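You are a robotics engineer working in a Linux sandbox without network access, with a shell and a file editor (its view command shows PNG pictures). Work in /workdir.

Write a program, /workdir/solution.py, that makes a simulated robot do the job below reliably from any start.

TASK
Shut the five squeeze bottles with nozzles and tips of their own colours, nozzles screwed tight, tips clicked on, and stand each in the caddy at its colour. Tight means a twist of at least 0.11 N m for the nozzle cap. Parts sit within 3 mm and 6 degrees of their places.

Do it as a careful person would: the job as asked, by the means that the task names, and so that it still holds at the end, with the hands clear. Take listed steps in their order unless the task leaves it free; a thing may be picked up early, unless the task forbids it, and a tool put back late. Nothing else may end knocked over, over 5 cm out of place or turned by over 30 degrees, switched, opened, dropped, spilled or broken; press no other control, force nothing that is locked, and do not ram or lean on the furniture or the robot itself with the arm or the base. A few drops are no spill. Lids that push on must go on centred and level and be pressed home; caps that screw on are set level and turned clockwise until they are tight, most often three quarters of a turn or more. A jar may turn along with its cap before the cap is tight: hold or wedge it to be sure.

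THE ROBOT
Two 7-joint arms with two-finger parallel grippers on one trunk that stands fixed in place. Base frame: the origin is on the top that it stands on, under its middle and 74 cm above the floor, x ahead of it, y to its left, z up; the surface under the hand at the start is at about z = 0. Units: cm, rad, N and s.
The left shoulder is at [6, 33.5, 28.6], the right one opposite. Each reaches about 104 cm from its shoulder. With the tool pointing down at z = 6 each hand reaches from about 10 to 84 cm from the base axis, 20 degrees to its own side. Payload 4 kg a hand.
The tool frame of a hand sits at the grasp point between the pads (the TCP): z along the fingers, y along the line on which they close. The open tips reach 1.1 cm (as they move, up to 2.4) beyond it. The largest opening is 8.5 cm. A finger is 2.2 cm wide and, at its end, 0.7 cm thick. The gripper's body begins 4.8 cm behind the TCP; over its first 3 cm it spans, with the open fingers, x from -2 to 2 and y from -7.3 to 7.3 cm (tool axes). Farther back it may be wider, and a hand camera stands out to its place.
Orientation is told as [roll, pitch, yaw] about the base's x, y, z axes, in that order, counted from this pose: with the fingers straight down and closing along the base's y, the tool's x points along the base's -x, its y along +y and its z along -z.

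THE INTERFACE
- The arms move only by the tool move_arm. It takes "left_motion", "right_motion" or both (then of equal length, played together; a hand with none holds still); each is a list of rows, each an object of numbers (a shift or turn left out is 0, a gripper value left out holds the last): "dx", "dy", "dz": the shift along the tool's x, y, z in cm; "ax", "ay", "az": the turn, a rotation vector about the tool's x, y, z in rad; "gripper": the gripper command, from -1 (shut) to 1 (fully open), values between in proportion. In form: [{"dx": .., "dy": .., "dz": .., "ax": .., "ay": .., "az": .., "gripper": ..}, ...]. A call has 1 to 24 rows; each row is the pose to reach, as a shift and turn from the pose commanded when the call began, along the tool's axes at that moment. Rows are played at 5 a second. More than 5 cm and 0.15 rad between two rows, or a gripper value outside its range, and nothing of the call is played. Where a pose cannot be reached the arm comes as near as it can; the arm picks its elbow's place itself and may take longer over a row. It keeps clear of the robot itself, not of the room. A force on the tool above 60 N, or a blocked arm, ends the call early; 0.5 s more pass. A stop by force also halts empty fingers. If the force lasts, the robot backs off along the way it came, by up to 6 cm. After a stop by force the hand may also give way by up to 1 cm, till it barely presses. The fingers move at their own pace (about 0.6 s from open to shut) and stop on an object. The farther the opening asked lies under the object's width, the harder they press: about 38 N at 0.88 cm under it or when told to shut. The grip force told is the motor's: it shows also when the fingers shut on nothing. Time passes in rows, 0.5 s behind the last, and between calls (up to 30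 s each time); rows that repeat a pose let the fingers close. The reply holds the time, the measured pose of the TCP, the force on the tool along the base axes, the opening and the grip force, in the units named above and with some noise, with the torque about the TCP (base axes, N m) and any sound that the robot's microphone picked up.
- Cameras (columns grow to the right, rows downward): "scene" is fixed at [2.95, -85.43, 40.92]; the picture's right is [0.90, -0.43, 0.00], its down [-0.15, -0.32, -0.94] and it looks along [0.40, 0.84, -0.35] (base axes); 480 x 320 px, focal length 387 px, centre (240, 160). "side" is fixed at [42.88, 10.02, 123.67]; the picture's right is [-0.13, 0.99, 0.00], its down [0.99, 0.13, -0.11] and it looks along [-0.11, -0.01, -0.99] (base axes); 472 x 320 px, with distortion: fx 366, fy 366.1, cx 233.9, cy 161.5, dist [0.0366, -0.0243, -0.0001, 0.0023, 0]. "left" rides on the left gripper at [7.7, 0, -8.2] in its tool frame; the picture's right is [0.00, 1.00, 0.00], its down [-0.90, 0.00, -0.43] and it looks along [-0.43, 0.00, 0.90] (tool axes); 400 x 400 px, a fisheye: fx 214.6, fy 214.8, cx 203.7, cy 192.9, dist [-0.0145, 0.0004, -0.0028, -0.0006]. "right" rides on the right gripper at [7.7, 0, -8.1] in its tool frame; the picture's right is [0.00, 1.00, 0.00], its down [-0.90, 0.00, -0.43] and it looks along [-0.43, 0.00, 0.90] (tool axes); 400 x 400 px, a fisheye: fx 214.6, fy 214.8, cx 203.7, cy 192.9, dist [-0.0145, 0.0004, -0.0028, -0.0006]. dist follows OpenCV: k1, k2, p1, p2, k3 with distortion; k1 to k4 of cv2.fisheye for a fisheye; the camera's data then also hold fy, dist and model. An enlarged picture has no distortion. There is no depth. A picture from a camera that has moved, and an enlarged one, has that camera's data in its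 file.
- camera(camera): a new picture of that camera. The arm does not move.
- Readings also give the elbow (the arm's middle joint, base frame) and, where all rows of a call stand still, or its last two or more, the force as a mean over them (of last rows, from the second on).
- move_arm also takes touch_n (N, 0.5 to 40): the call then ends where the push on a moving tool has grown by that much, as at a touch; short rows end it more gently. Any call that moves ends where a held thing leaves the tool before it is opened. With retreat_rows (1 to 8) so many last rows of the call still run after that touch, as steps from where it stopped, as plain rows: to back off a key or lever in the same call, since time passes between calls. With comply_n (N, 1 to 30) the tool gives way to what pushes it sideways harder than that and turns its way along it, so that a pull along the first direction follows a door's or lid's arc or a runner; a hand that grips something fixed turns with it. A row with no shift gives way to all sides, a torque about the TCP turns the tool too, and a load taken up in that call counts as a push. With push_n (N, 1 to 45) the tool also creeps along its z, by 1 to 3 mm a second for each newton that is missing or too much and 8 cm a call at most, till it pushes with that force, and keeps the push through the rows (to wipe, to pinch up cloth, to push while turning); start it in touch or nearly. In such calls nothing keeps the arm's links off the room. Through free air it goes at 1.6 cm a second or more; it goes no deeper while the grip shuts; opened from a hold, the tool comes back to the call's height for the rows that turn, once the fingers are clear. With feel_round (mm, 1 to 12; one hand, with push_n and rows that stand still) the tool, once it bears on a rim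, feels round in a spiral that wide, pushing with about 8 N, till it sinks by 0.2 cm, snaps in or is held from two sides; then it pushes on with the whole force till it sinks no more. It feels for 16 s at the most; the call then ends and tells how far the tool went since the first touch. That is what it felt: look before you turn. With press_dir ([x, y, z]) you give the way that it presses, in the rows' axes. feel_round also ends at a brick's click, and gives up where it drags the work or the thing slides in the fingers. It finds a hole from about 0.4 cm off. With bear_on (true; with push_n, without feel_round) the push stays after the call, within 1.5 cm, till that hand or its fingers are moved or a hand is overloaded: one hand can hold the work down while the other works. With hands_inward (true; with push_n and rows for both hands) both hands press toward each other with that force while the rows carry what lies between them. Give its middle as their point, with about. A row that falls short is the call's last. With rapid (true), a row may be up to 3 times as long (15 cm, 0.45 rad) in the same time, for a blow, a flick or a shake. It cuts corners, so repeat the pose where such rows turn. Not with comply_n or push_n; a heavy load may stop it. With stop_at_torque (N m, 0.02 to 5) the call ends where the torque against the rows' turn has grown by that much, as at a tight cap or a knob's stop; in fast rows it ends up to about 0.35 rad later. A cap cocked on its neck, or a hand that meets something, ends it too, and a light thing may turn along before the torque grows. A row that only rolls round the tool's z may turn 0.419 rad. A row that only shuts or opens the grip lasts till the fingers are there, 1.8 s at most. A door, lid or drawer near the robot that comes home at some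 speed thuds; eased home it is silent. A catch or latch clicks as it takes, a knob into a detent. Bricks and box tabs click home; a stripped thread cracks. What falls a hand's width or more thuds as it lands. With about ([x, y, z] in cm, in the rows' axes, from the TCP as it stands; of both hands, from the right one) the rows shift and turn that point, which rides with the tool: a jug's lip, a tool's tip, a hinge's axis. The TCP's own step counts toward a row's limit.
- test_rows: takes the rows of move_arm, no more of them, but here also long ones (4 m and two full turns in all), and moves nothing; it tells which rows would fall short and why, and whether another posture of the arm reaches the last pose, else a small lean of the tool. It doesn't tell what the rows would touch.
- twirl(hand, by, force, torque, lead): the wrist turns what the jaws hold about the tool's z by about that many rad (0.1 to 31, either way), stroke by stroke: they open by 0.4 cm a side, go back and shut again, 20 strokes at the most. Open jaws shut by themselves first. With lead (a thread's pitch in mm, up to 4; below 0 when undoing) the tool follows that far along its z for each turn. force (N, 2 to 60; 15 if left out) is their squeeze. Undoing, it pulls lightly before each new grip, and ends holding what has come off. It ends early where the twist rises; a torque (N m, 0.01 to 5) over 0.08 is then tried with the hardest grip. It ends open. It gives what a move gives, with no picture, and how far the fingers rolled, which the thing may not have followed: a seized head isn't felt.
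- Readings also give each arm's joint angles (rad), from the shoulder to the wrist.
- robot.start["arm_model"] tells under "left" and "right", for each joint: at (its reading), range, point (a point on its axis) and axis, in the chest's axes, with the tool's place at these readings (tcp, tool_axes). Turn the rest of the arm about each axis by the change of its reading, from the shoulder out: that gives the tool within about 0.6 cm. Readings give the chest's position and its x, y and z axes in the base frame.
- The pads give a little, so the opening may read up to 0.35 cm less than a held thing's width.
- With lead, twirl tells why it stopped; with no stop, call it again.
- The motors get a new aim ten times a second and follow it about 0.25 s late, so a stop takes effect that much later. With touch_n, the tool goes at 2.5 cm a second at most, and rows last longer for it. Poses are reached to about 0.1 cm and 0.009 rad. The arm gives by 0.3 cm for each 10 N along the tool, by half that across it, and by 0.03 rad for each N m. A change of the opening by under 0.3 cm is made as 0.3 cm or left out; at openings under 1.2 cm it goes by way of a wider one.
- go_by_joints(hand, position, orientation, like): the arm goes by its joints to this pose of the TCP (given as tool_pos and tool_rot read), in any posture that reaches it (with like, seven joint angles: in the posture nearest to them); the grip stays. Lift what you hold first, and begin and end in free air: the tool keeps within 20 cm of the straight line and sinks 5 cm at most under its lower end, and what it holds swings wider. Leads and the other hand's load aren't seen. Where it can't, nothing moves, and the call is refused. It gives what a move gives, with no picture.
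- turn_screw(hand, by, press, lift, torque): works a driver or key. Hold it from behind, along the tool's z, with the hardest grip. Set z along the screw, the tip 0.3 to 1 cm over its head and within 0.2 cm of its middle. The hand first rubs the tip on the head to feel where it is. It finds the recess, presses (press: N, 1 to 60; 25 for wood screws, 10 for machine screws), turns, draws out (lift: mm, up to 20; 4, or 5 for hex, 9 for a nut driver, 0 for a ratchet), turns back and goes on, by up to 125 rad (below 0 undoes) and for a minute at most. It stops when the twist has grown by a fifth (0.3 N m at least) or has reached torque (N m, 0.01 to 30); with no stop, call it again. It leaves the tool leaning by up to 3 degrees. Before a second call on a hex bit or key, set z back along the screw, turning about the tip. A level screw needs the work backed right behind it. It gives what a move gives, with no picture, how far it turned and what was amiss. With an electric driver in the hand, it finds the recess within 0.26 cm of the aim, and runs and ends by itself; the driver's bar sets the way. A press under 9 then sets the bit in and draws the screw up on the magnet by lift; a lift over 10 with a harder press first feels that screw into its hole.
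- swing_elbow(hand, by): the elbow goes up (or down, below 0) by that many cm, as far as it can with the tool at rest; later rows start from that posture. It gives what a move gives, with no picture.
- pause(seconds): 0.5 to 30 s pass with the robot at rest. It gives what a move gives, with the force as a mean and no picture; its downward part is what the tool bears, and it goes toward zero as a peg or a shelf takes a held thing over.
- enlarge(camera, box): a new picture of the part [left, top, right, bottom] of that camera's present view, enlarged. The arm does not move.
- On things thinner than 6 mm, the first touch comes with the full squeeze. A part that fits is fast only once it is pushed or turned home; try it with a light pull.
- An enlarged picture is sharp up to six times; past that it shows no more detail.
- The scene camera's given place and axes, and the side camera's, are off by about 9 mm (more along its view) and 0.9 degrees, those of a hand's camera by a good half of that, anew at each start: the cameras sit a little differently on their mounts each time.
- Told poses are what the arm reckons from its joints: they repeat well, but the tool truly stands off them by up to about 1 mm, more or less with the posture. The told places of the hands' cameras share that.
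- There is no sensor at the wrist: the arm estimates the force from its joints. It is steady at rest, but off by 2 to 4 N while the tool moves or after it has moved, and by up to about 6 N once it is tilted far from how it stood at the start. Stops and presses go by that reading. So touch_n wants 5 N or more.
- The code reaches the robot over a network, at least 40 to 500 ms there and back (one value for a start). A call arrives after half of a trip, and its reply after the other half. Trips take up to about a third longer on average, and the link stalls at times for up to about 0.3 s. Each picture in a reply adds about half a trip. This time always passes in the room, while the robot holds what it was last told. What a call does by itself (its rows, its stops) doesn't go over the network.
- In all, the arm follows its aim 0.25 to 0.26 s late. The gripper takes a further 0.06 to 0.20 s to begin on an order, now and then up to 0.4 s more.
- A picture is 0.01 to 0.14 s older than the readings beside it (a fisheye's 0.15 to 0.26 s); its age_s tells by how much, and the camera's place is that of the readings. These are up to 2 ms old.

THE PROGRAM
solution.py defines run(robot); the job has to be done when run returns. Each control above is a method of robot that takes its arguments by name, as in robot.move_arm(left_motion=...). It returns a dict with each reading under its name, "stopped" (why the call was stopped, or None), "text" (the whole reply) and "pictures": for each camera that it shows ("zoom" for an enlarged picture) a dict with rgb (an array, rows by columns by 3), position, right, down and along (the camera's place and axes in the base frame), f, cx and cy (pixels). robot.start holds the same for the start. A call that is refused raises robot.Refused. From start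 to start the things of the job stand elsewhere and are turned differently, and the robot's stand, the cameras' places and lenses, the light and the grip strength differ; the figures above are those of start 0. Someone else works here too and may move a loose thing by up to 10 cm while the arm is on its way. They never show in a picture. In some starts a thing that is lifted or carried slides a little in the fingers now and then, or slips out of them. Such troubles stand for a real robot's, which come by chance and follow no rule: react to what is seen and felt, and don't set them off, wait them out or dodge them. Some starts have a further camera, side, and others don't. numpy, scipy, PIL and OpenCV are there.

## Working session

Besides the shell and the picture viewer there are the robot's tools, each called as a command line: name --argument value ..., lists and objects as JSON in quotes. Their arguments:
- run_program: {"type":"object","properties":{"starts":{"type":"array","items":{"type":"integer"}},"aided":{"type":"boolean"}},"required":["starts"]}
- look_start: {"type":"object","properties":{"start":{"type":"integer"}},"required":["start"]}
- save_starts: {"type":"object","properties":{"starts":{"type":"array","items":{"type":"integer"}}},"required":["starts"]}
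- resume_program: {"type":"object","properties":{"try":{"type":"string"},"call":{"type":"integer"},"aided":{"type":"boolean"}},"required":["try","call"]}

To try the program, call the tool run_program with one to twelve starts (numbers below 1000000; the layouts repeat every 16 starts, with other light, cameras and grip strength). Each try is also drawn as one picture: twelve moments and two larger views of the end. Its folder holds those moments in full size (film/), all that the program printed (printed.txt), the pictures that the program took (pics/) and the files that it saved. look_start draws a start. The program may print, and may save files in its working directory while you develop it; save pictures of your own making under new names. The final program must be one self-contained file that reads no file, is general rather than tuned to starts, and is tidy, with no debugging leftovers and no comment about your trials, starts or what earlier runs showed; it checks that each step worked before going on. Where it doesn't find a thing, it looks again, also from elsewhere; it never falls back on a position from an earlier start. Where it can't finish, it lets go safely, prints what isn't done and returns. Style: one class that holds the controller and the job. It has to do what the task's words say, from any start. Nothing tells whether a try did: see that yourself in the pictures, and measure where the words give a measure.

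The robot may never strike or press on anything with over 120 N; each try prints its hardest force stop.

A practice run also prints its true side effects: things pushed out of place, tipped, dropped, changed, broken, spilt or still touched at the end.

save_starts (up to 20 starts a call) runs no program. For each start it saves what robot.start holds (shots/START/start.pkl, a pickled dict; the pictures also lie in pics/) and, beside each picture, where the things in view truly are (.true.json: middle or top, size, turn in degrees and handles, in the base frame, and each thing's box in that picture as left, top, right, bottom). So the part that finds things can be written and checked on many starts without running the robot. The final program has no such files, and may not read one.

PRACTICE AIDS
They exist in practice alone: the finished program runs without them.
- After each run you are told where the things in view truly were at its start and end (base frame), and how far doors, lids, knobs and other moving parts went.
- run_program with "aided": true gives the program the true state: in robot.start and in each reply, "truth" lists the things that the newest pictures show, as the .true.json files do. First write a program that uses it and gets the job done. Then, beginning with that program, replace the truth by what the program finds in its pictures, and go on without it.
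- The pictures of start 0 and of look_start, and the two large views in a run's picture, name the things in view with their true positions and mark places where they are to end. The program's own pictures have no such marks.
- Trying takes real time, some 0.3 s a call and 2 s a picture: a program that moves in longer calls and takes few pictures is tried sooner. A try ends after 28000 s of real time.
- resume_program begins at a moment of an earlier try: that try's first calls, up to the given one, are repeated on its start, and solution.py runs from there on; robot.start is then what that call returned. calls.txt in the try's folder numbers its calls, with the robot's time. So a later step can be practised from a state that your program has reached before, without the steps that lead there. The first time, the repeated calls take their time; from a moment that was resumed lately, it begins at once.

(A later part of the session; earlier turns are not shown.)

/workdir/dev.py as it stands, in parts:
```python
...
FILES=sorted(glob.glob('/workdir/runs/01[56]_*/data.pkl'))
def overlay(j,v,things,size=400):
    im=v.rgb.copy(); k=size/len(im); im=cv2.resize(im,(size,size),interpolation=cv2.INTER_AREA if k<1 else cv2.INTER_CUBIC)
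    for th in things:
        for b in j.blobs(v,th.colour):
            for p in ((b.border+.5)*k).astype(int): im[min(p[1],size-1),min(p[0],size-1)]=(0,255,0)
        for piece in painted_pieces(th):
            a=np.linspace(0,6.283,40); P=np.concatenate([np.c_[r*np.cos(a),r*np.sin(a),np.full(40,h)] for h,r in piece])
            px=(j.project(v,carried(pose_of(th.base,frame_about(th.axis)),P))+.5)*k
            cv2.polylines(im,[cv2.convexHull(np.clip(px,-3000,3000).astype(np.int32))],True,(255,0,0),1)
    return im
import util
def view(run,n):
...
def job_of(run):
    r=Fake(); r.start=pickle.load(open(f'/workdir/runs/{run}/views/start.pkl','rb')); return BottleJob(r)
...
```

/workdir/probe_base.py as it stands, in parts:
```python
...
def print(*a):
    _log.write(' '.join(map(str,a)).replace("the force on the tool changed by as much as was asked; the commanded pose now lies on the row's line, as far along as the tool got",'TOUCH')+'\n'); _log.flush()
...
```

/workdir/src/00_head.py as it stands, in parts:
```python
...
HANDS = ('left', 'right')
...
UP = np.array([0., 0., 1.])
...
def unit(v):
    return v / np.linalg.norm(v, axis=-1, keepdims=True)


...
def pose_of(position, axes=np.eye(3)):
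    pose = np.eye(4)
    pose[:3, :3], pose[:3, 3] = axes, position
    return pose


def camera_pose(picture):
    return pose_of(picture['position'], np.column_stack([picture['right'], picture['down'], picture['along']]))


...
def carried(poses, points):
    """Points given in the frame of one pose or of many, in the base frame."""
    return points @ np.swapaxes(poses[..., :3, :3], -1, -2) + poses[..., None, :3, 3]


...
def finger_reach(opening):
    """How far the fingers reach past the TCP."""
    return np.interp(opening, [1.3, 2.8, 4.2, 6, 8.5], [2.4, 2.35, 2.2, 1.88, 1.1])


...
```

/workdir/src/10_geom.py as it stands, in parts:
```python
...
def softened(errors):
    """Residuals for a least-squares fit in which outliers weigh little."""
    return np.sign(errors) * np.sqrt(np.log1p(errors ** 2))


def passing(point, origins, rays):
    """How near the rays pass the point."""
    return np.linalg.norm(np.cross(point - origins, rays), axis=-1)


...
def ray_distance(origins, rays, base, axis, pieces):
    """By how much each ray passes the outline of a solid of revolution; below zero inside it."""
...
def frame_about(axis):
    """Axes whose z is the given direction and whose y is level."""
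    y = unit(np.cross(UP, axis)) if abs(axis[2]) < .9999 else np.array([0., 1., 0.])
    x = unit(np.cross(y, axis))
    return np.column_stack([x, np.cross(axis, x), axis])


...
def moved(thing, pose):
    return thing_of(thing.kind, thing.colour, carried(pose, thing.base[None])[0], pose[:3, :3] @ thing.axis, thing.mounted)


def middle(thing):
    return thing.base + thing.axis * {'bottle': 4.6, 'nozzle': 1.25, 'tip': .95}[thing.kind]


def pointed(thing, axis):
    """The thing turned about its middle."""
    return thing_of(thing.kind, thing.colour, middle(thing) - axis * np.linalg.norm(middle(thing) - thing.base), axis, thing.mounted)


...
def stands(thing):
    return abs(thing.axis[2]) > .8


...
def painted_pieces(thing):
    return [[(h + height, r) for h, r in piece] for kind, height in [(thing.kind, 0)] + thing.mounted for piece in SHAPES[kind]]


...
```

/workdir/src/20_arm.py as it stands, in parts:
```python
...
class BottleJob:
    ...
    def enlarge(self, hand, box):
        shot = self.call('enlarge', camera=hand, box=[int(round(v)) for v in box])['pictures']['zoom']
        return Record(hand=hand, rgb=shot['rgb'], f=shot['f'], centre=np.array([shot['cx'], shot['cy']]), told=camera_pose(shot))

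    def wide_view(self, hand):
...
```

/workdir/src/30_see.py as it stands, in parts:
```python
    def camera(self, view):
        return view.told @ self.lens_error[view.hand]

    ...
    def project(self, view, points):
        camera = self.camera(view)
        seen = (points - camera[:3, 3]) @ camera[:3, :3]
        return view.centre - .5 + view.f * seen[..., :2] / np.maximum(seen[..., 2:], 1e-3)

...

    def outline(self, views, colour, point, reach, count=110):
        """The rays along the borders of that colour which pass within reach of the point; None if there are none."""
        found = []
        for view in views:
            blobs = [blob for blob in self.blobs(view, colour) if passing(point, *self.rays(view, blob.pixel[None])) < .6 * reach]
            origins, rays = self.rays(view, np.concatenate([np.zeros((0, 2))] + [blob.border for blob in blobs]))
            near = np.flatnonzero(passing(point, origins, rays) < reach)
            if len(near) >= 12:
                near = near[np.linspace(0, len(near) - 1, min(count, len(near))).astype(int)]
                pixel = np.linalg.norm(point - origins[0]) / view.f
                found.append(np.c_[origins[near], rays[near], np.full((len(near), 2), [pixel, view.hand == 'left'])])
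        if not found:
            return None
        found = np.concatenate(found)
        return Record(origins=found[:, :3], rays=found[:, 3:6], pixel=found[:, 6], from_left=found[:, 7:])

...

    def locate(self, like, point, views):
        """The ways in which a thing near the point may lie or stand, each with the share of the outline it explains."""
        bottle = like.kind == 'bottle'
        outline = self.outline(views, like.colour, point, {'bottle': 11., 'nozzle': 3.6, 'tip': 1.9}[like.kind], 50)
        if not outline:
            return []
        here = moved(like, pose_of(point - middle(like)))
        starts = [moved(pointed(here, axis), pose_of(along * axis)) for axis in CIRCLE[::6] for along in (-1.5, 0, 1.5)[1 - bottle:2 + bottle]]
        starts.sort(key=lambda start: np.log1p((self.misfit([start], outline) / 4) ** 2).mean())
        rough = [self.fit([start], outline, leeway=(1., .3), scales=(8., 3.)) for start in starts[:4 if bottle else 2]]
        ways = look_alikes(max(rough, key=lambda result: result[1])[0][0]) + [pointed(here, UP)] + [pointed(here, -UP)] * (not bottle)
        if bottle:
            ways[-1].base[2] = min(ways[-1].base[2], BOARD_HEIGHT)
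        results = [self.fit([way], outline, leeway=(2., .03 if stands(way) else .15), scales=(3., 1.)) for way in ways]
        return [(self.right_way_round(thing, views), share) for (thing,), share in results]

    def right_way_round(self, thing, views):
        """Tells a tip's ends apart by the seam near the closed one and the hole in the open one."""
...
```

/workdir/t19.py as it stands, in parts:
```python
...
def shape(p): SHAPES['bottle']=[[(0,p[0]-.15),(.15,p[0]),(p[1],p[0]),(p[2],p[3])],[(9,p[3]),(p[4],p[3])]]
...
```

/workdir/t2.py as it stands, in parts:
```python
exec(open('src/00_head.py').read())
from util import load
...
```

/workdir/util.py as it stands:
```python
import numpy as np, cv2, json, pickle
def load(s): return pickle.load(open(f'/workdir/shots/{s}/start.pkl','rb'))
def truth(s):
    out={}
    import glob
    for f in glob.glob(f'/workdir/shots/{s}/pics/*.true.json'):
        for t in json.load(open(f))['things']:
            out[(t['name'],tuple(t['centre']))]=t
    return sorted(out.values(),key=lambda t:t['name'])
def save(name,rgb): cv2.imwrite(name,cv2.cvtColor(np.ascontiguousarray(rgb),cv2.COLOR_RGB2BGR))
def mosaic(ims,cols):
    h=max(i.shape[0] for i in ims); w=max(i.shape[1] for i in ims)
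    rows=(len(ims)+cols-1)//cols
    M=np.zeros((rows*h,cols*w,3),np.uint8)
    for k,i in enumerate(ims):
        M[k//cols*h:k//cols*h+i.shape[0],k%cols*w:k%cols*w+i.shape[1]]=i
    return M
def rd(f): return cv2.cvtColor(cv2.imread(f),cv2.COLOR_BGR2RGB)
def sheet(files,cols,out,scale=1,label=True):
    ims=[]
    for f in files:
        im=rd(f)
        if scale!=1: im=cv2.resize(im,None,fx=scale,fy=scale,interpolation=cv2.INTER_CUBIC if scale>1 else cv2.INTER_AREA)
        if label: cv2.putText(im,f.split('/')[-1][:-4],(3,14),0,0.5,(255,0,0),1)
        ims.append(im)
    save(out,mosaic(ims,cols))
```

View /workdir/v/a.png

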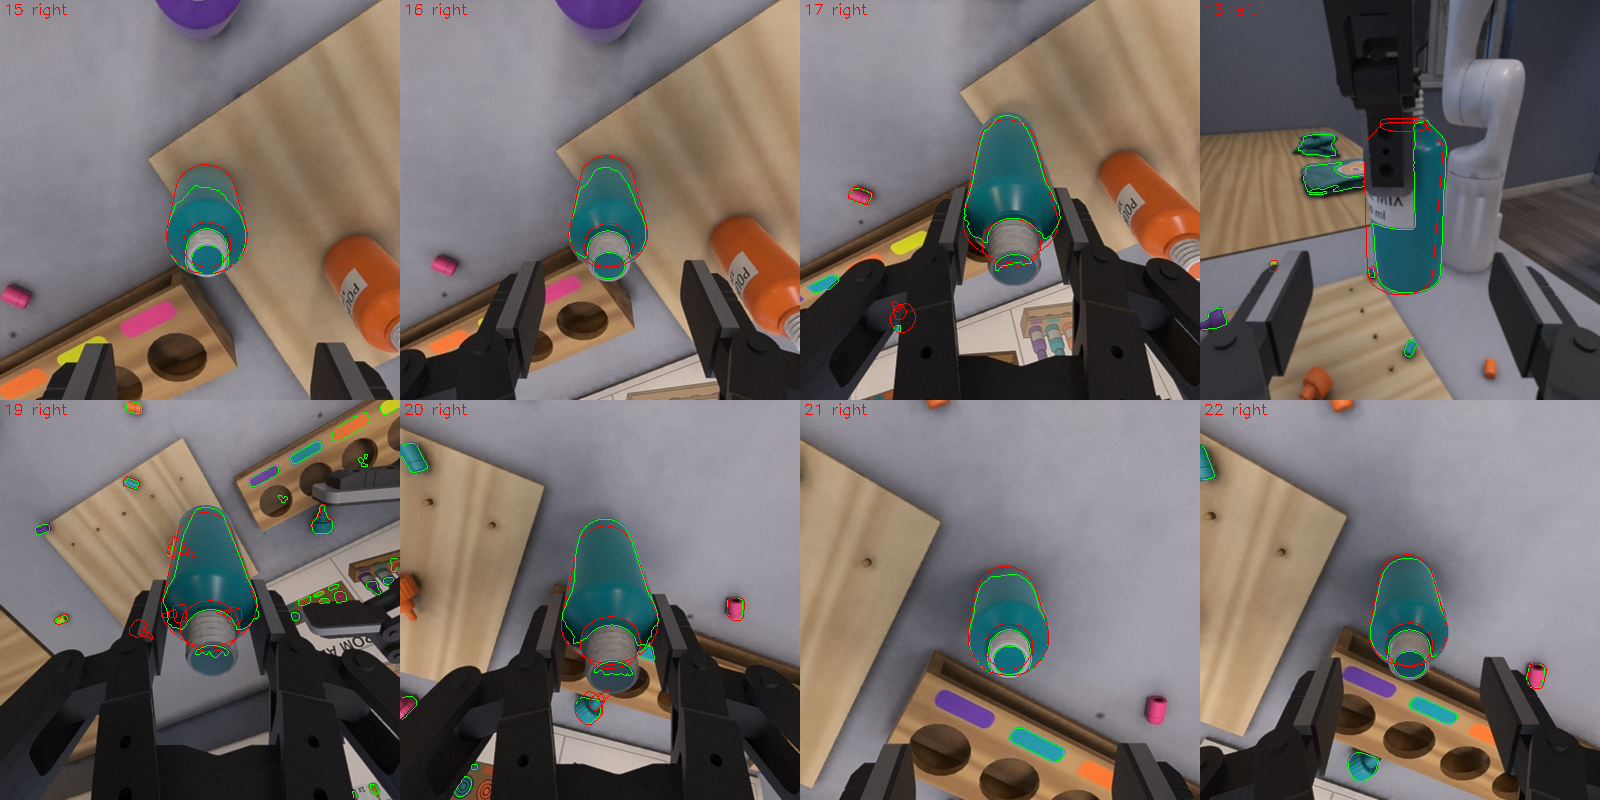

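```bash
cd /workdir && export OMP_NUM_THREADS=1 OPENBLAS_NUM_THREADS=1; python - <<'E'
p='src/00_head.py'; s=open(p).read()
s=s.rstrip()+'''


def in_hand(points, opening):
    """Whether points in the tool frame lie within the fingers or the gripper's body."""
    x, y, z = np.abs(points[..., 0]), np.abs(points[..., 1]) - opening / 2, points[..., 2] - finger_reach(opening)
    return (((x < 1.2) & (y > 0) & (y < 1.5) & (z < .1) & (z > -4))
            | ((x < 2) & (y < 3.4) & (z < -3.7) & (z > -16) & ((y > 0) | (points[..., 2] < -4.8))))
'''
open(p,'w').write(s)
p='src/20_arm.py'; s=open(p).read()
s=s.replace("""centre=np.array([shot['cx'], shot['cy']]), told=camera_pose(shot))""","""centre=np.array([shot['cx'], shot['cy']]),
                      told=camera_pose(shot), hands=[(self.tool(h), self.opening(h)) for h in HANDS])""")
open(p,'w').write(s)
p='src/30_see.py'; s=open(p).read()
a=s.index("    def outline("); b=s.index("    def locate(")
s=s[:a]+'''    def outline(self, views, colour, point, reach):
        """Rays along the borders of that colour's patches near the point, as rows of origin, direction, pixel size and side."""
        found = [np.zeros((0, 8))]
        for view in views:
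            blobs = [blob for blob in self.blobs(view, colour) if passing(point, *self.rays(view, blob.pixel[None])) < .6 * reach]
            pixels = np.concatenate([np.zeros((0, 2))] + [blob.border for blob in blobs])
            pixels = pixels[passing(point, *self.rays(view, pixels)) < reach]
            if len(pixels) >= 12:
                found.append(self.sight_lines(view, pixels[::1 + len(pixels) // 60], point))
        return np.concatenate(found)

    def sight_lines(self, view, pixels, point):
        size = np.linalg.norm(point - self.camera(view)[:3, 3]) / view.f
        return np.c_[(*self.rays(view, pixels), np.full((len(pixels), 2), [size, view.hand == 'left']))]

    def silhouette(self, view, things):
        """Points on the things' common outline that no hand hides, and the way outward at each."""
        eye, points, outward = self.camera(view)[:3, 3], [], []
        for thing in things:
            for piece in painted_pieces(thing):
                rings = carried(pose_of(thing.base, frame_about(thing.axis)), np.concatenate([r * CIRCLE + h * UP for h, r in piece]))
                hull = cv2.convexHull(np.float32(self.project(view, rings)), returnPoints=False)[:, 0]
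                hull = rings[np.r_[hull, hull[0]]]
                length = np.r_[0, np.cumsum(np.linalg.norm(np.cross(np.diff(hull, axis=0), unit(hull[1:] - eye)), axis=1))]
                steps = np.arange(0, length[-1], .05 + .05 * RADIUS[thing.kind])
                points.append(np.transpose([np.interp(steps, length, coordinate) for coordinate in hull.T]))
                outward.append(unit(np.cross(np.roll(points[-1], -1, 0) - np.roll(points[-1], 1, 0), points[-1] - eye)))
        points, outward = np.concatenate(points), np.concatenate(outward)
        free = (np.abs(self.project(view, points) / len(view.rgb) - .5) < .48).all(1)
        for thing in things:
            pieces = painted_pieces(thing) + [NECK] * (thing.kind == 'bottle')
            free &= ray_distance(eye, unit(points + .1 * outward - eye), thing.base, thing.axis, pieces) > .05
        sight = (points - .1 * outward)[:, None] + np.arange(.3, 9, .25)[:, None] * unit(eye - points)[:, None]
        for tool, opening in view.hands:
            free &= ~in_hand(carried(np.linalg.inv(tool), sight), opening).any(1)
        return points[free], outward[free]

    def edges(self, view, things, width):
        """Rays along the paint's edges within that width of where the things' outline should be, and the number looked for."""
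        points, outward = self.silhouette(view, things)
        pixel = np.linalg.norm(middle(things[0]) - self.camera(view)[:3, 3]) / view.f
        offsets = pixel / 2 * np.arange(-int(2 * width / pixel) - 8, int(2 * width / pixel) + 9)
        pixels = self.project(view, points[:, None] + offsets[:, None] * outward[:, None])
        image = cv2.GaussianBlur(view.rgb.astype(np.float32), (0, 0), 1)
        profile = np.stack([map_coordinates(plane, np.moveaxis(pixels, -1, 0)[::-1], order=1, mode='nearest') for plane in cv2.split(image)], -1)
        hue = np.radians(np.mean(COLOURS[things[0].colour][0][:2]))
        paint = profile @ np.cos(hue - np.arange(3) * 2 * np.pi / 3) / (profile.max(-1) + 15)
        score = (np.linalg.norm(profile[:, 5:-11] - profile[:, 11:-5], axis=-1) / (profile[:, 8:-8].max(-1) + 60)
                 * np.clip((paint[:, :-16] - paint[:, 16:]) / .2, 0, 1) * np.clip(paint[:, :-16] / .12, 0, 1))
        best = np.argmax(score * np.exp(-(offsets[8:-8] / width) ** 2 / 2), 1)
        found = np.flatnonzero((score[np.arange(len(best)), best] > .03) & (best > 0) & (best < score.shape[1] - 1))
        return self.sight_lines(view, pixels[found, 8 + best[found]], middle(things[0])), len(points)

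    @staticmethod
    def misfit(things, lines, swell=0., shift=0.):
        """How far each ray lies off the things' common outline, in units of what is to be expected."""
        origins, rays, pixel = lines[:, :3] + lines[:, 7:] * shift, lines[:, 3:6], lines[:, 6]
        distance = np.min([ray_distance(origins, rays, t.base, t.axis, painted_pieces(t)) for t in things], 0)
        return (distance - pixel * swell) / (.03 + .8 * pixel)

    def fit(self, things, lines, leeway, scales, camera_leeway=0.):
        """Shifts and tilts the things into an outline; gives them and how many of its rays they explain.

        leeway tells how far (cm, rad) they are expected to lie off; camera_leeway, how far the cameras disagree.
        Blur swells or shrinks an outline by a pixel or so, which is fitted too.
        """
        frames = [frame_about(thing.axis)[:, :2] for thing in things]
        spread = np.r_[np.tile(np.repeat(leeway, (3, 2)), len(things)), [camera_leeway] * 3 * bool(camera_leeway), .6]
        weight = min(1., np.sqrt(100 / (1 + len(lines))))

        def placed(x):
            out = [moved(pointed(thing, unit(thing.axis + frame @ change[3:])), pose_of(change[:3]))
                   for thing, frame, change in zip(things, frames, x[:5 * len(things)].reshape(-1, 5))]
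            return out, (x[-1], x[-4:-1] if camera_leeway else 0.)

        def residuals(x, scale):
            trial, flaws = placed(x)
            return np.r_[weight * softened(self.misfit(trial, lines, *flaws) / scale), x / spread / scale]

        x = np.zeros(len(spread))
        for scale in scales:
            x = least_squares(residuals, x, args=(scale,), diff_step=1e-4, x_scale=np.minimum(spread, .3), ftol=1e-3, max_nfev=25).x
        fitted, flaws = placed(x)
        return fitted, np.sum(np.exp(-self.misfit(fitted, lines, *flaws) ** 2 / 2))

    def track(self, things, views, leeway, camera_leeway=0.):
        """Fits things whose places are roughly known to close views; gives them and the share of their outline that shows."""
        fitted = things
        for width, scales in ((.3 + leeway[0], (3.,)), (.45, (3., 1.5)), (.25, (3., 1.))):
            lines, counts = zip(*[self.edges(view, fitted, width) for view in views])
            fitted, explained = self.fit(things, np.concatenate(lines), leeway, scales, camera_leeway)
        return fitted, explained / (sum(counts) + 5)

'''+s[b:]
s=s.replace("""[like.kind], 50)
        if not outline:
            return []""","""[like.kind])
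        if not len(outline):
            return []""")
s=s.replace("self.fit([start], outline, leeway=(1., .3), scales=(8., 3.))","self.fit([start], outline, (1., .3), (8., 3.))").replace("leeway=(2., .03 if stands(way) else .15), scales=(3., 1.))","(2., .03 if stands(way) else .15), (3., 1.))")
s=s.replace("return [(self.right_way_round(thing, views), share) for (thing,), share in results]","return [(self.right_way_round(thing, views), explained / len(outline)) for (thing,), explained in results]")
open(p,'w').write(s)
s=open('dev.py').read()
a=s.index('def overlay'); b=s.index('import util')
s=s[:a]+'''def overlay(j,v,things,size=400,width=.25):
    im=v.rgb.copy(); k=size/len(im); im=cv2.resize(im,(size,size),interpolation=cv2.INTER_AREA if k<1 else cv2.INTER_CUBIC)
    if not hasattr(v,'hands'): v.hands=[]
    def dots(P,c):
        for p in ((j.project(v,P)+.5)*k).astype(int):
            if (p>=0).all() and (p<size).all(): im[p[1],p[0]]=c
    for col in {t.colour for t in things}:
        th=[t for t in things if t.colour==col]
        L,n=j.edges(v,th,width); dots(L[:,:3]+10*L[:,3:6],(0,255,0)); dots(j.silhouette(v,th)[0],(255,0,0))
    return im
'''+s[b:]
open('dev.py','w').write(s)
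E
cat > t23.py <<'E'
from dev import *
ims=[]
for run in ('019_start2','019_start8'):
  j=job_of(run); V={n:view(run,n) for n in range(15,23)}; j.lens_error=V[15].lens
  tool=lambda v: v.told@np.linalg.inv(j.lens_mount[v.hand])
  for n,v in V.items(): v.hands=[(tool(v),4.0 if v.held['right'] else 5.7)]
  V[18].hands=V[19].hands=[(tool(V[18]),7),(tool(V[19]),4)]
  for ns in ([15],[15,16],[17],[18,19],[20],[21,22]):
    v=V[ns[-1]]; t=v.held['right'] or v.things['bottle','teal']; t0=time.time()
    (f,),sh=j.track([t],[V[n] for n in ns],(.15,.1) if len(ns)==1 and v.held['right'] else (.5,.1 if v.held['right'] else .01),.12*(18 in ns))
    u=min([u for u in v.truth if u['name']=='squeeze bottle'],key=lambda u:np.linalg.norm(u['centre']-middle(t)))
    print(ns,round(sh,2),'prior err',t.base+5.5*t.axis-u['centre'],'err',f.base+5.5*f.axis-u['centre'],'tilt',np.degrees(np.arccos(f.axis[2])).round(1),u['tilt'],round(time.time()-t0,1))
    if ns!=[15] and ns!=[21,22]: ims+=[overlay(j,V[n],[f]) for n in ns]
save('v/a.png',mosaic(ims,4))
E
python t23.py
```

```text
[15] 0.85 prior err [0.03 0.12 0.  ] err [0.07 0.08 0.14] tilt 0.1 0 0.0
[15, 16] 0.88 prior err [0.03 0.12 0.  ] err [0.07 0.08 0.1 ] tilt 0.2 0 0.1
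[17] 0.75 prior err [ 0.44 -0.27  0.02] err [ 0.12 -0.05 -0.05] tilt 0.8 0 0.1
[18, 19] 0.82 prior err [ 0.31 -0.13  0.01] err [0.05 0.05 0.06] tilt 2.1 3 0.1
[20] 0.73 prior err [ 0.26  0.15 -0.01] err [ 0.01  0.01 -0.06] tilt 3.4 3 0.1
[21, 22] 0.84 prior err [ 0.   -0.02  0.02] err [-0.03 -0.03  0.21] tilt 0.4 0 0.1
[15] 0.82 prior err [0.03 0.   0.  ] err [0.   0.04 0.13] tilt 0.3 0 0.0
[15, 16] 0.88 prior err [0.03 0.   0.  ] err [-0.02  0.04  0.21] tilt 0.3 0 0.1
[17] 0.81 prior err [ 0.79 -0.19  0.01] err [ 0.28 -0.04 -0.18] tilt 1.6 0 0.0
[18, 19] 0.74 prior err [ 0.4  -0.1  -0.06] err [-0.03 -0.01  0.19] tilt 6.3 7 0.1
[20] 0.75 prior err [ 0.37 -0.12 -0.02] err [ 0.2  -0.03 -0.04] tilt 9.0 7 0.0
[21, 22] 0.85 prior err [ 0.02 -0.02  0.01] err [-0.1   0.08  0.42] tilt 1.0 0 0.1
```

View /workdir/v/a.png

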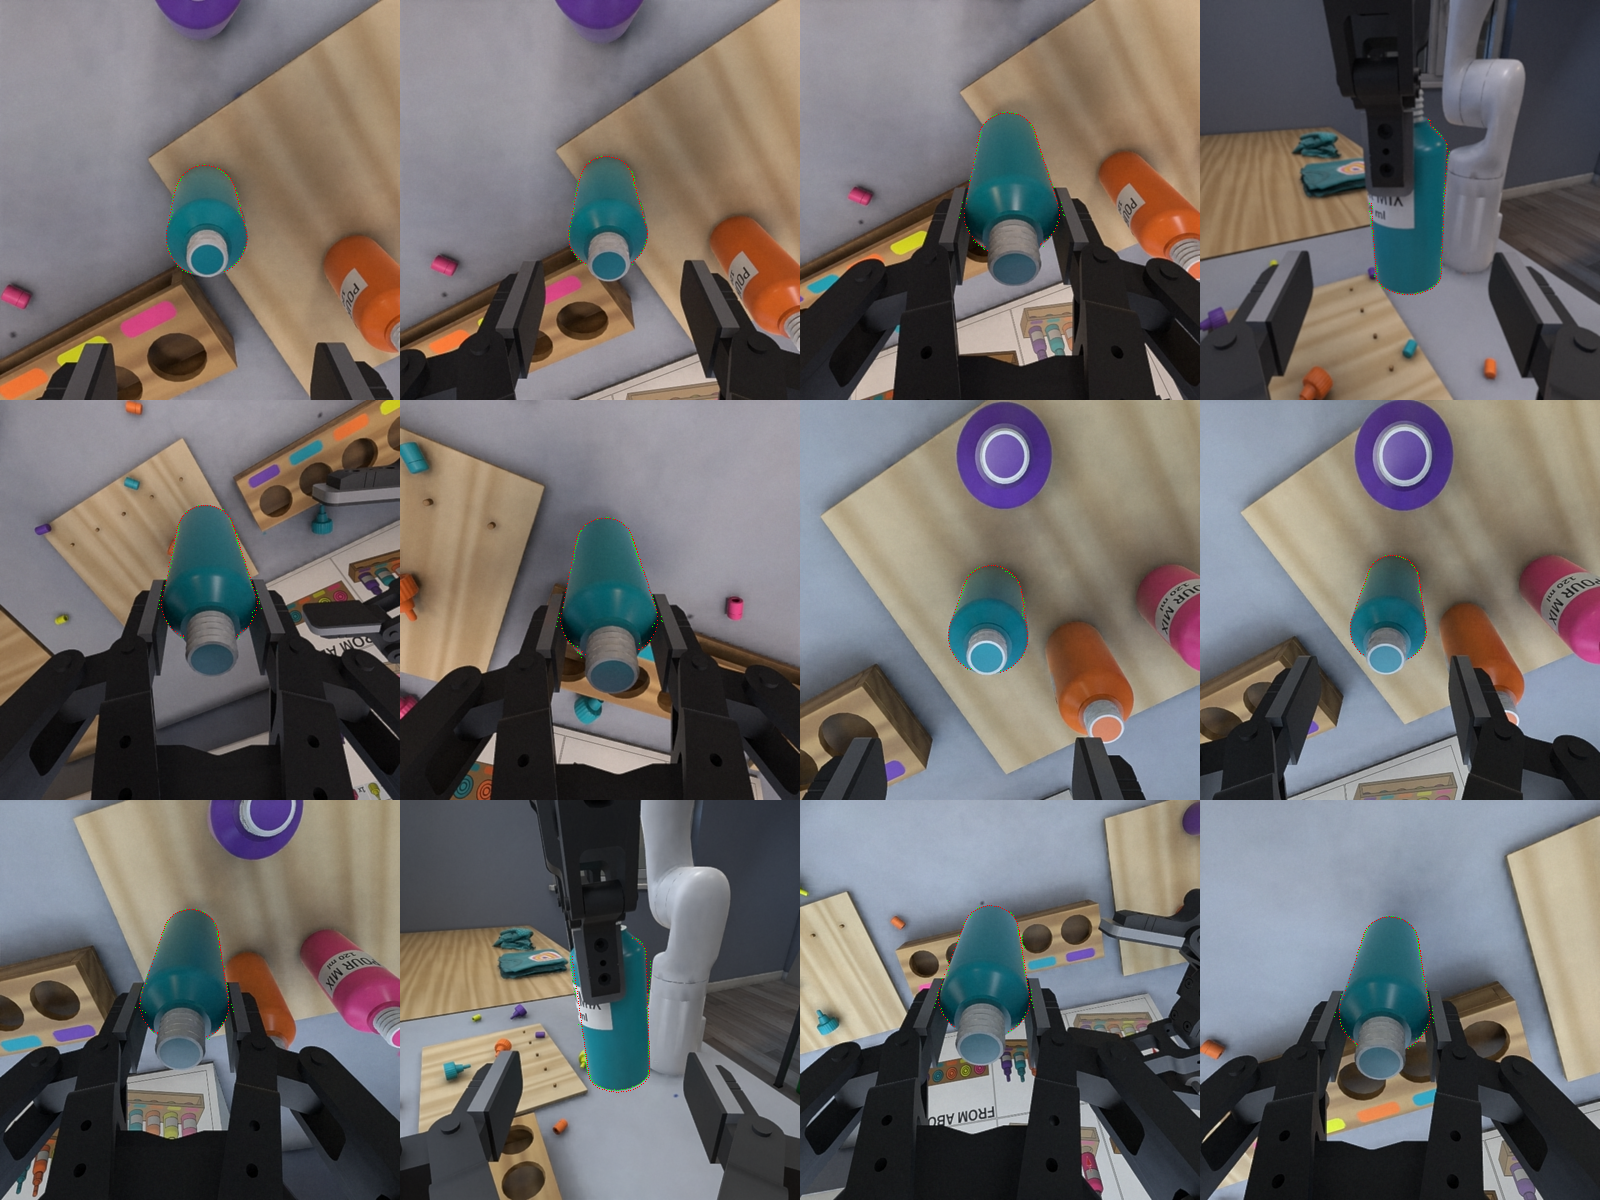

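```bash
cd /workdir && ls && wc -l src/* && cat mk.sh && cat src/00_head.py src/10_geom.py
```

```text
__pycache__
dev.py
g1.py
k1.py
last.sh
m_look.py
m_one.py
mk.sh
o1
o2
pics
probe2.py
probe_base.py
runs
shots
solution.py
src
start0
sv.py
t1.py
t10.py
t11.py
t12.py
t13.py
t14.py
t15.py
t16.py
t17.py
t18.py
t19.py
t2.py
t20.py
t21.py
t22.py
t23.py
t3.py
t4.py
t5.py
t6.py
t7.py
t8.py
t9.py
util.py
v
zs.py
   139 src/00_head.py
   195 src/10_geom.py
   322 src/20_arm.py
   388 src/30_see.py
   186 src/35_stock.py
   215 src/40_hand.py
   378 src/50_job.py
    93 src/90_debug.py
  1916 total
#!/bin/bash
# usage: mk.sh [extra file]  -> development build
cd /workdir; cat src/[0-9]*.py $1 > solution.py; python -m py_compile solution.py
"""Shuts five squeeze bottles with their nozzles and tips and stands them in the caddy.

Lengths are in cm and poses are 4 x 4 matrices in the base frame.  A bottle, a nozzle
and a tip are solids of revolution, told by the middle of their lower end (``base``)
and the direction to their upper end (``axis``).
"""
import collections
import functools
import itertools
import warnings
from types import SimpleNamespace as Record

import cv2
import numpy as np
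from scipy.ndimage import map_coordinates
from scipy.optimize import least_squares
from scipy.spatial import cKDTree
from scipy.spatial.transform import Rotation

HANDS = ('left', 'right')
SIDE = {'left': 1, 'right': -1}
OTHER = {'left': 'right', 'right': 'left'}
UP = np.array([0., 0., 1.])
FINGERS_DOWN = np.diag([-1., 1., -1.])

# The arms
UPPER_ARM, FOREARM, WRIST_TO_TCP = 42.08, 31.44, 30.95
JOINT_SIGNS = {'left': np.array([-1, 1, 1, 1, 1, 1, 1]), 'right': np.array([1, 1, -1, 1, -1, 1, -1])}
SWINGS, BRANCHES = np.tile(np.linspace(-1.35, 1.35, 13), 2), np.repeat([1, -1], 13)
LINK_RADIUS, LINK_MARGIN, PAD_MARGIN, TRAVEL_MARGIN = 4.8, 5.6, .15, 3.
FULL_OPENING = 8.5
LENS = np.array([7.7, 0., -8.2])
LENS_SLANT = np.radians(25.5)


def unit(v):
    return v / np.linalg.norm(v, axis=-1, keepdims=True)


def heading(azimuth):
    return np.array([np.cos(azimuth), np.sin(azimuth), 0.])


def azimuth_of(v):
    return np.arctan2(v[1], v[0])


def turn(rotvec):
    return Rotation.from_rotvec(rotvec).as_matrix()


def turns(axis, angles):
    """Rotation matrices about a coordinate axis, for an array of angles."""
    i, j = (axis + 1) % 3, (axis + 2) % 3
    out = np.zeros(np.shape(angles) + (3, 3))
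    out[..., axis, axis] = 1
    out[..., i, i] = out[..., j, j] = np.cos(angles)
    out[..., j, i] = np.sin(angles)
    out[..., i, j] = -np.sin(angles)
    return out


def pose_of(position, axes=np.eye(3)):
    pose = np.eye(4)
    pose[:3, :3], pose[:3, 3] = axes, position
    return pose


def camera_pose(picture):
    return pose_of(picture['position'], np.column_stack([picture['right'], picture['down'], picture['along']]))


def shifted(pose, by):
    return pose_of(pose[:3, 3] + by, pose[:3, :3])


def backed(pose, by):
    return shifted(pose, -by * pose[:3, 2])


def carried(poses, points):
    """Points given in the frame of one pose or of many, in the base frame."""
    return points @ np.swapaxes(poses[..., :3, :3], -1, -2) + poses[..., None, :3, 3]


def tool_axes(azimuth, tilt=0.):
    """Fingers down with the camera toward the azimuth; a tilt leans the hand to that side."""
    out = heading(azimuth)
    x, z = np.cos(tilt) * out - np.sin(tilt) * UP, -np.sin(tilt) * out - np.cos(tilt) * UP
    return np.column_stack([x, np.cross(z, x), z])


def viewpoint(target, azimuth, slant, distance):
    """The tool pose whose camera looks at the target from that azimuth, slanted from above."""
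    axes = tool_axes(azimuth, slant - LENS_SLANT)
    lens = target + distance * (np.sin(slant) * heading(azimuth) + np.cos(slant) * UP)
    return pose_of(lens - axes @ LENS, axes)


def between(corners):
    """Joint angles in small steps along straight legs."""
    return np.concatenate([np.linspace(a, b, 3 + int(np.abs(b - a).max() / .15 + np.abs(b - a)[:6].max() / .1))
                           for a, b in zip(corners, corners[1:])])


def finger_reach(opening):
    """How far the fingers reach past the TCP."""
    return np.interp(opening, [1.3, 2.8, 4.2, 6, 8.5], [2.4, 2.35, 2.2, 1.88, 1.1])


@functools.lru_cache(64)
def hand_points(opening):
    """Points in the tool frame on the two pads, and on the rest of the hand."""
    def sheet(xs, corners, spacing):
        line = np.concatenate([np.linspace(a, b, 2 + int(np.linalg.norm(np.subtract(b, a)) / spacing))
                               for a, b in zip(corners, corners[1:])])
        return np.array([(x, side * y, z) for x in xs for y, z in line for side in (-1, 1)])

    def block(xs, y, z_low, z_high):
        return sheet(xs, [(0, z_low), (y, z_low), (y, z_high), (0, z_high)], 1.5)

    half, end = opening / 2, finger_reach(opening)
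    pads = np.r_[sheet(np.linspace(-1.1, 1.1, 5), [(half, end), (half + .65, end)], .4),
                 sheet((-1.1, 0, 1.1), [(half, end - 3.7), (half, end), (half + .65, end), (half + .65, end - .6),
                                        (half + 1.4, end - .7), (half + 1.4, end - 3.7)], .6)]
    rings = [(radius * np.cos(a), radius * np.sin(a), z) for a in np.arange(16) * np.pi / 8
             for radius, z in ((3.75, -9.5), (3.75, -11), (4.6, -13))]
    body = np.concatenate([
        sheet((-1.9, 0, 1.9), [(half + 1.4, end - 3.7), (half + 3.4, end - 5), (6.3 + .13 * opening, -7.2), (3.75, -10)], 1.3),
        sheet((-2, 0, 2), [(half, end - 4.5), (min(half, 1.5), -4.8), (0, -4.8)], 1.3), rings,
        block((6.7, 8.3, 10), 1.5, -12, -8.2), block((5, 6.6, 8.2), 4.6, -17, -13.6), block((-5.3, -3.8), 2.5, -12.6, -8.2)])
    return pads, body


def in_hand(points, opening):
    """Whether points in the tool frame lie within the fingers or the gripper's body."""
    x, y, z = np.abs(points[..., 0]), np.abs(points[..., 1]) - opening / 2, points[..., 2] - finger_reach(opening)
    return (((x < 1.2) & (y > 0) & (y < 1.5) & (z < .1) & (z > -4))
            | ((x < 2) & (y < 3.4) & (z < -3.7) & (z > -16) & ((y > 0) | (points[..., 2] < -4.8))))
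CIRCLE = np.array([heading(a) for a in np.arange(72) * np.pi / 36])

# Paint colours: lowest hue, highest hue and least saturation; then the same where the picture is burnt out
COLOURS = {'pink': ((-38, 2, .36), (-55, 0, .22)), 'yellow': ((47, 80, .45), (50, 80, .34)),
           'orange': ((7, 26.5, .45), (7, 30, .40)), 'teal': ((160, 200, .36), (160, 200, .22)),
           'purple': ((248, 318, .29), (255, 300, .25))}

# Convex pieces of each kind of thing, as circles (height, radius) about its axis
SHAPES = {'bottle': [[(0, 1.9), (.15, 2.05), (8.3, 2.05), (9.25, 1.15)], [(9.2, 1.15), (9.47, 1.15)]],
          'nozzle': [[(0, 1.36), (.08, 1.4), (1.5, 1.4), (1.62, 1.27)], [(1.6, .68), (2.72, .53)],
                     [(2.7, .29), (3.8, .29), (4, .17)]],
          'tip': [[(0, .58), (.07, .65), (1.68, .65), (1.83, .58), (1.9, .44)]]}
NECK = [(9.4, .95), (11, .95)]
LENGTH = {'bottle': 11., 'nozzle': 4., 'tip': 1.9}
RADIUS = {'bottle': 2.05, 'nozzle': 1.4, 'tip': .65}
PICTURE_AREA = {'bottle': (9, 70), 'nozzle': (3.3, 13), 'tip': (.9, 4.6)}
TIP_SEAM = 1.22

# What can sit on a bottle, with its height over the bottle's foot
LOOSE_NOZZLE, TIGHT_NOZZLE = ('nozzle', 10.25), ('nozzle', 9.7)
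LOOSE_TIP, CLICKED_TIP = ('tip', 12.55), ('tip', 12.45)

# The furniture
CADDY_SIZE = np.array([29.2, 8., 4.2])
CADDY_FLOOR, HOLE_RADIUS, HOLE_PITCH, LABEL_TO_HOLE, HOLE_TO_MIDDLE = 1., 2.17, 5.5, 3.72, 1.1
LEAFLET_SIZE = (42., 19.3, 27.)
BOARD_SIZE = np.array([24., 26.])
BOARD_HEIGHT, PEG_HEIGHT, PEG_PITCH = .9, 1.1, 5.05

# Where the left hand holds a bottle in the air for the right one to work on
HOLD_HEIGHT = 4.8
WORK_FOOT = np.array([31., -10., 20.])
HOLD_POSE = backed(pose_of(WORK_FOOT + HOLD_HEIGHT * UP, tool_axes(np.radians(-115), -np.pi / 2)), .5)
TIGHTENING_TORQUE = .22

# What the left camera looks at in a survey (x, y), from which azimuth and how slanted; the right one mirrors it
SURVEY = [(54, 12, 180, 28), (59, 36, -175, 30), (40, 58, -150, 6), (14, 52, -85, -14),
          (22, 54, -115, 14), (18, 18, -50, 14), (28, 18, 170, 14)]


def paint_mask(view, colour):
    masks = vars(view).setdefault('masks', {})
    if not masks:
        smooth = cv2.GaussianBlur(view.rgb.astype(np.float32) / 255, (0, 0), .7)
        hue, saturation, value = cv2.split(cv2.cvtColor(smooth, cv2.COLOR_RGB2HSV))
        for name, limits in COLOURS.items():
            plain, burnt = [((hue - low) % 360 < high - low) & (saturation > least) for low, high, least in limits]
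            masks[name] = cv2.morphologyEx(np.uint8(np.where(value > .97, burnt, plain) & (value > .1)),
                                           cv2.MORPH_OPEN, np.ones((3, 3), np.uint8))
    return masks[colour]


def softened(errors):
    """Residuals for a least-squares fit in which outliers weigh little."""
    return np.sign(errors) * np.sqrt(np.log1p(errors ** 2))


def passing(point, origins, rays):
    """How near the rays pass the point."""
    return np.linalg.norm(np.cross(point - origins, rays), axis=-1)


def meet(origin_a, ray_a, origin_b, ray_b):
    """Where two rays come nearest, and by how much they miss each other."""
    normal = np.cross(ray_a, ray_b)
    size = np.maximum(np.linalg.norm(normal, axis=-1, keepdims=True), 1e-6)
    gap = origin_b - origin_a
    far = np.sum(np.cross(gap, ray_b) * normal, -1, keepdims=True) / size ** 2
    miss = np.sum(gap * normal, -1, keepdims=True) / size
    return origin_a + far * ray_a + miss * normal / size / 2, miss[..., 0]


def ray_distance(origins, rays, base, axis, pieces):
    """By how much each ray passes the outline of a solid of revolution; below zero inside it."""
    cosine = rays @ axis
    sine = np.sqrt(np.maximum(1 - cosine ** 2, 1e-9))
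    offset = origins - base
    offset = offset - np.sum(offset * rays, -1, keepdims=True) * rays
    along = offset @ axis / sine
    across = np.sqrt(np.maximum(np.sum(offset ** 2, -1) - along ** 2, 0))
    angle = np.radians(np.r_[-90, -87:-80:4, -76:-10:7, -8, -4, 0, 4, 8, 13:80:7, 83, 87, 90])
    rise, run = np.sin(angle), np.cos(angle)
    place = across[:, None] * run + along[:, None] * rise
    stretch = np.sqrt(run ** 2 + cosine[:, None] ** 2 * rise ** 2)
    climb = sine[:, None] * rise
    return np.min([(place - np.max([h * climb + r * stretch for h, r in piece], 0)).max(1) for piece in pieces], 0)


def frame_about(axis):
    """Axes whose z is the given direction and whose y is level."""
    y = unit(np.cross(UP, axis)) if abs(axis[2]) < .9999 else np.array([0., 1., 0.])
    x = unit(np.cross(y, axis))
    return np.column_stack([x, np.cross(axis, x), axis])


def thing_of(kind, colour, base, axis, mounted=()):
    """A bottle, nozzle or tip; mounted lists the (kind, height) of what sits on a bottle."""
    return Record(kind=kind, colour=colour, base=np.array(base, float), axis=np.array(axis, float), mounted=list(mounted))


def moved(thing, pose):
    return thing_of(thing.kind, thing.colour, carried(pose, thing.base[None])[0], pose[:3, :3] @ thing.axis, thing.mounted)


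def middle(thing):
    return thing.base + thing.axis * {'bottle': 4.6, 'nozzle': 1.25, 'tip': .95}[thing.kind]


def pointed(thing, axis):
    """The thing turned about its middle."""
    return thing_of(thing.kind, thing.colour, middle(thing) - axis * np.linalg.norm(middle(thing) - thing.base), axis, thing.mounted)


def levelled(thing):
    """The thing standing straight or lying flat, if it nearly does."""
    if abs(thing.axis[2]) > .97:
        return pointed(thing, UP * np.sign(thing.axis[2]))
    if abs(thing.axis[2]) < {'bottle': .1, 'nozzle': .15, 'tip': .3}[thing.kind]:
        return pointed(thing, heading(azimuth_of(thing.axis)))
    return thing


def look_alikes(thing):
    """The ways of lying that are easily taken for each other: end for end, or a nozzle tipped onto its spout."""
    if stands(thing) or thing.kind == 'tip':
        return [thing]
    flat = heading(azimuth_of(thing.axis))
    if thing.kind == 'nozzle':
        return [pointed(thing, axis) for axis in (flat, unit(flat - .49 * UP), -flat)]
    return [thing, pointed(thing, -thing.axis)]


def taken_apart(bottle):
    """The bare bottle and each part that sits on it."""
    return [thing_of(kind, bottle.colour, bottle.base + height * bottle.axis, bottle.axis)
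            for kind, height in [('bottle', 0)] + bottle.mounted]


def stands(thing):
    return abs(thing.axis[2]) > .8


def key_of(thing):
    return thing.kind, thing.colour


def painted_pieces(thing):
    return [[(h + height, r) for h, r in piece] for kind, height in [(thing.kind, 0)] + thing.mounted for piece in SHAPES[kind]]


def surface(thing, spacing):
    """Points that cover the thing's skin."""
    rings = []
    for piece in painted_pieces(thing) + [NECK] * (thing.kind == 'bottle'):
        corners = np.array([(piece[0][0], 0), *piece, (piece[-1][0], 0)])
        for a, b in zip(corners, corners[1:]):
            for height, radius in np.linspace(a, b, 1 + int(np.linalg.norm(b - a) / spacing), endpoint=False):
                angles = np.linspace(0, 2 * np.pi, 4 + int(6.3 * radius / spacing), endpoint=False)
                rings.append(np.c_[radius * np.cos(angles), radius * np.sin(angles), np.full(len(angles), height)])
    return carried(pose_of(thing.base, frame_about(thing.axis)), np.concatenate(rings))


def lowest(thing):
    """The height of the thing's lowest point."""
    return thing.base[2] + min(h * thing.axis[2] - r * np.hypot(*thing.axis[:2]) for piece in painted_pieces(thing) for h, r in piece)


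def off_axis(point, thing):
    """Where a point lies along the thing's axis, and its offset from that axis."""
    along = (point - thing.base) @ thing.axis
    return along, point - thing.base - along * thing.axis


def angle_between(a, b):
    return np.arccos(np.clip(a @ b, -1, 1))


def turn_between(a, b):
    """The least turn that takes one direction into another."""
    return turn(unit(np.cross(a, b) + 1e-12) * angle_between(a, b))


# The height map of the table top
CELL, MAP_CORNER, MAP_SHAPE = .2, np.array([-30., -105.]), (600, 1050)


def cells(points):
    index = np.clip(np.rint((points[..., :2] - MAP_CORNER) / CELL).astype(int), 0, np.array(MAP_SHAPE) - 1)
    return index[..., 0], index[..., 1]


def map_points():
    return MAP_CORNER + CELL * np.stack(np.indices(MAP_SHAPE), -1)
```

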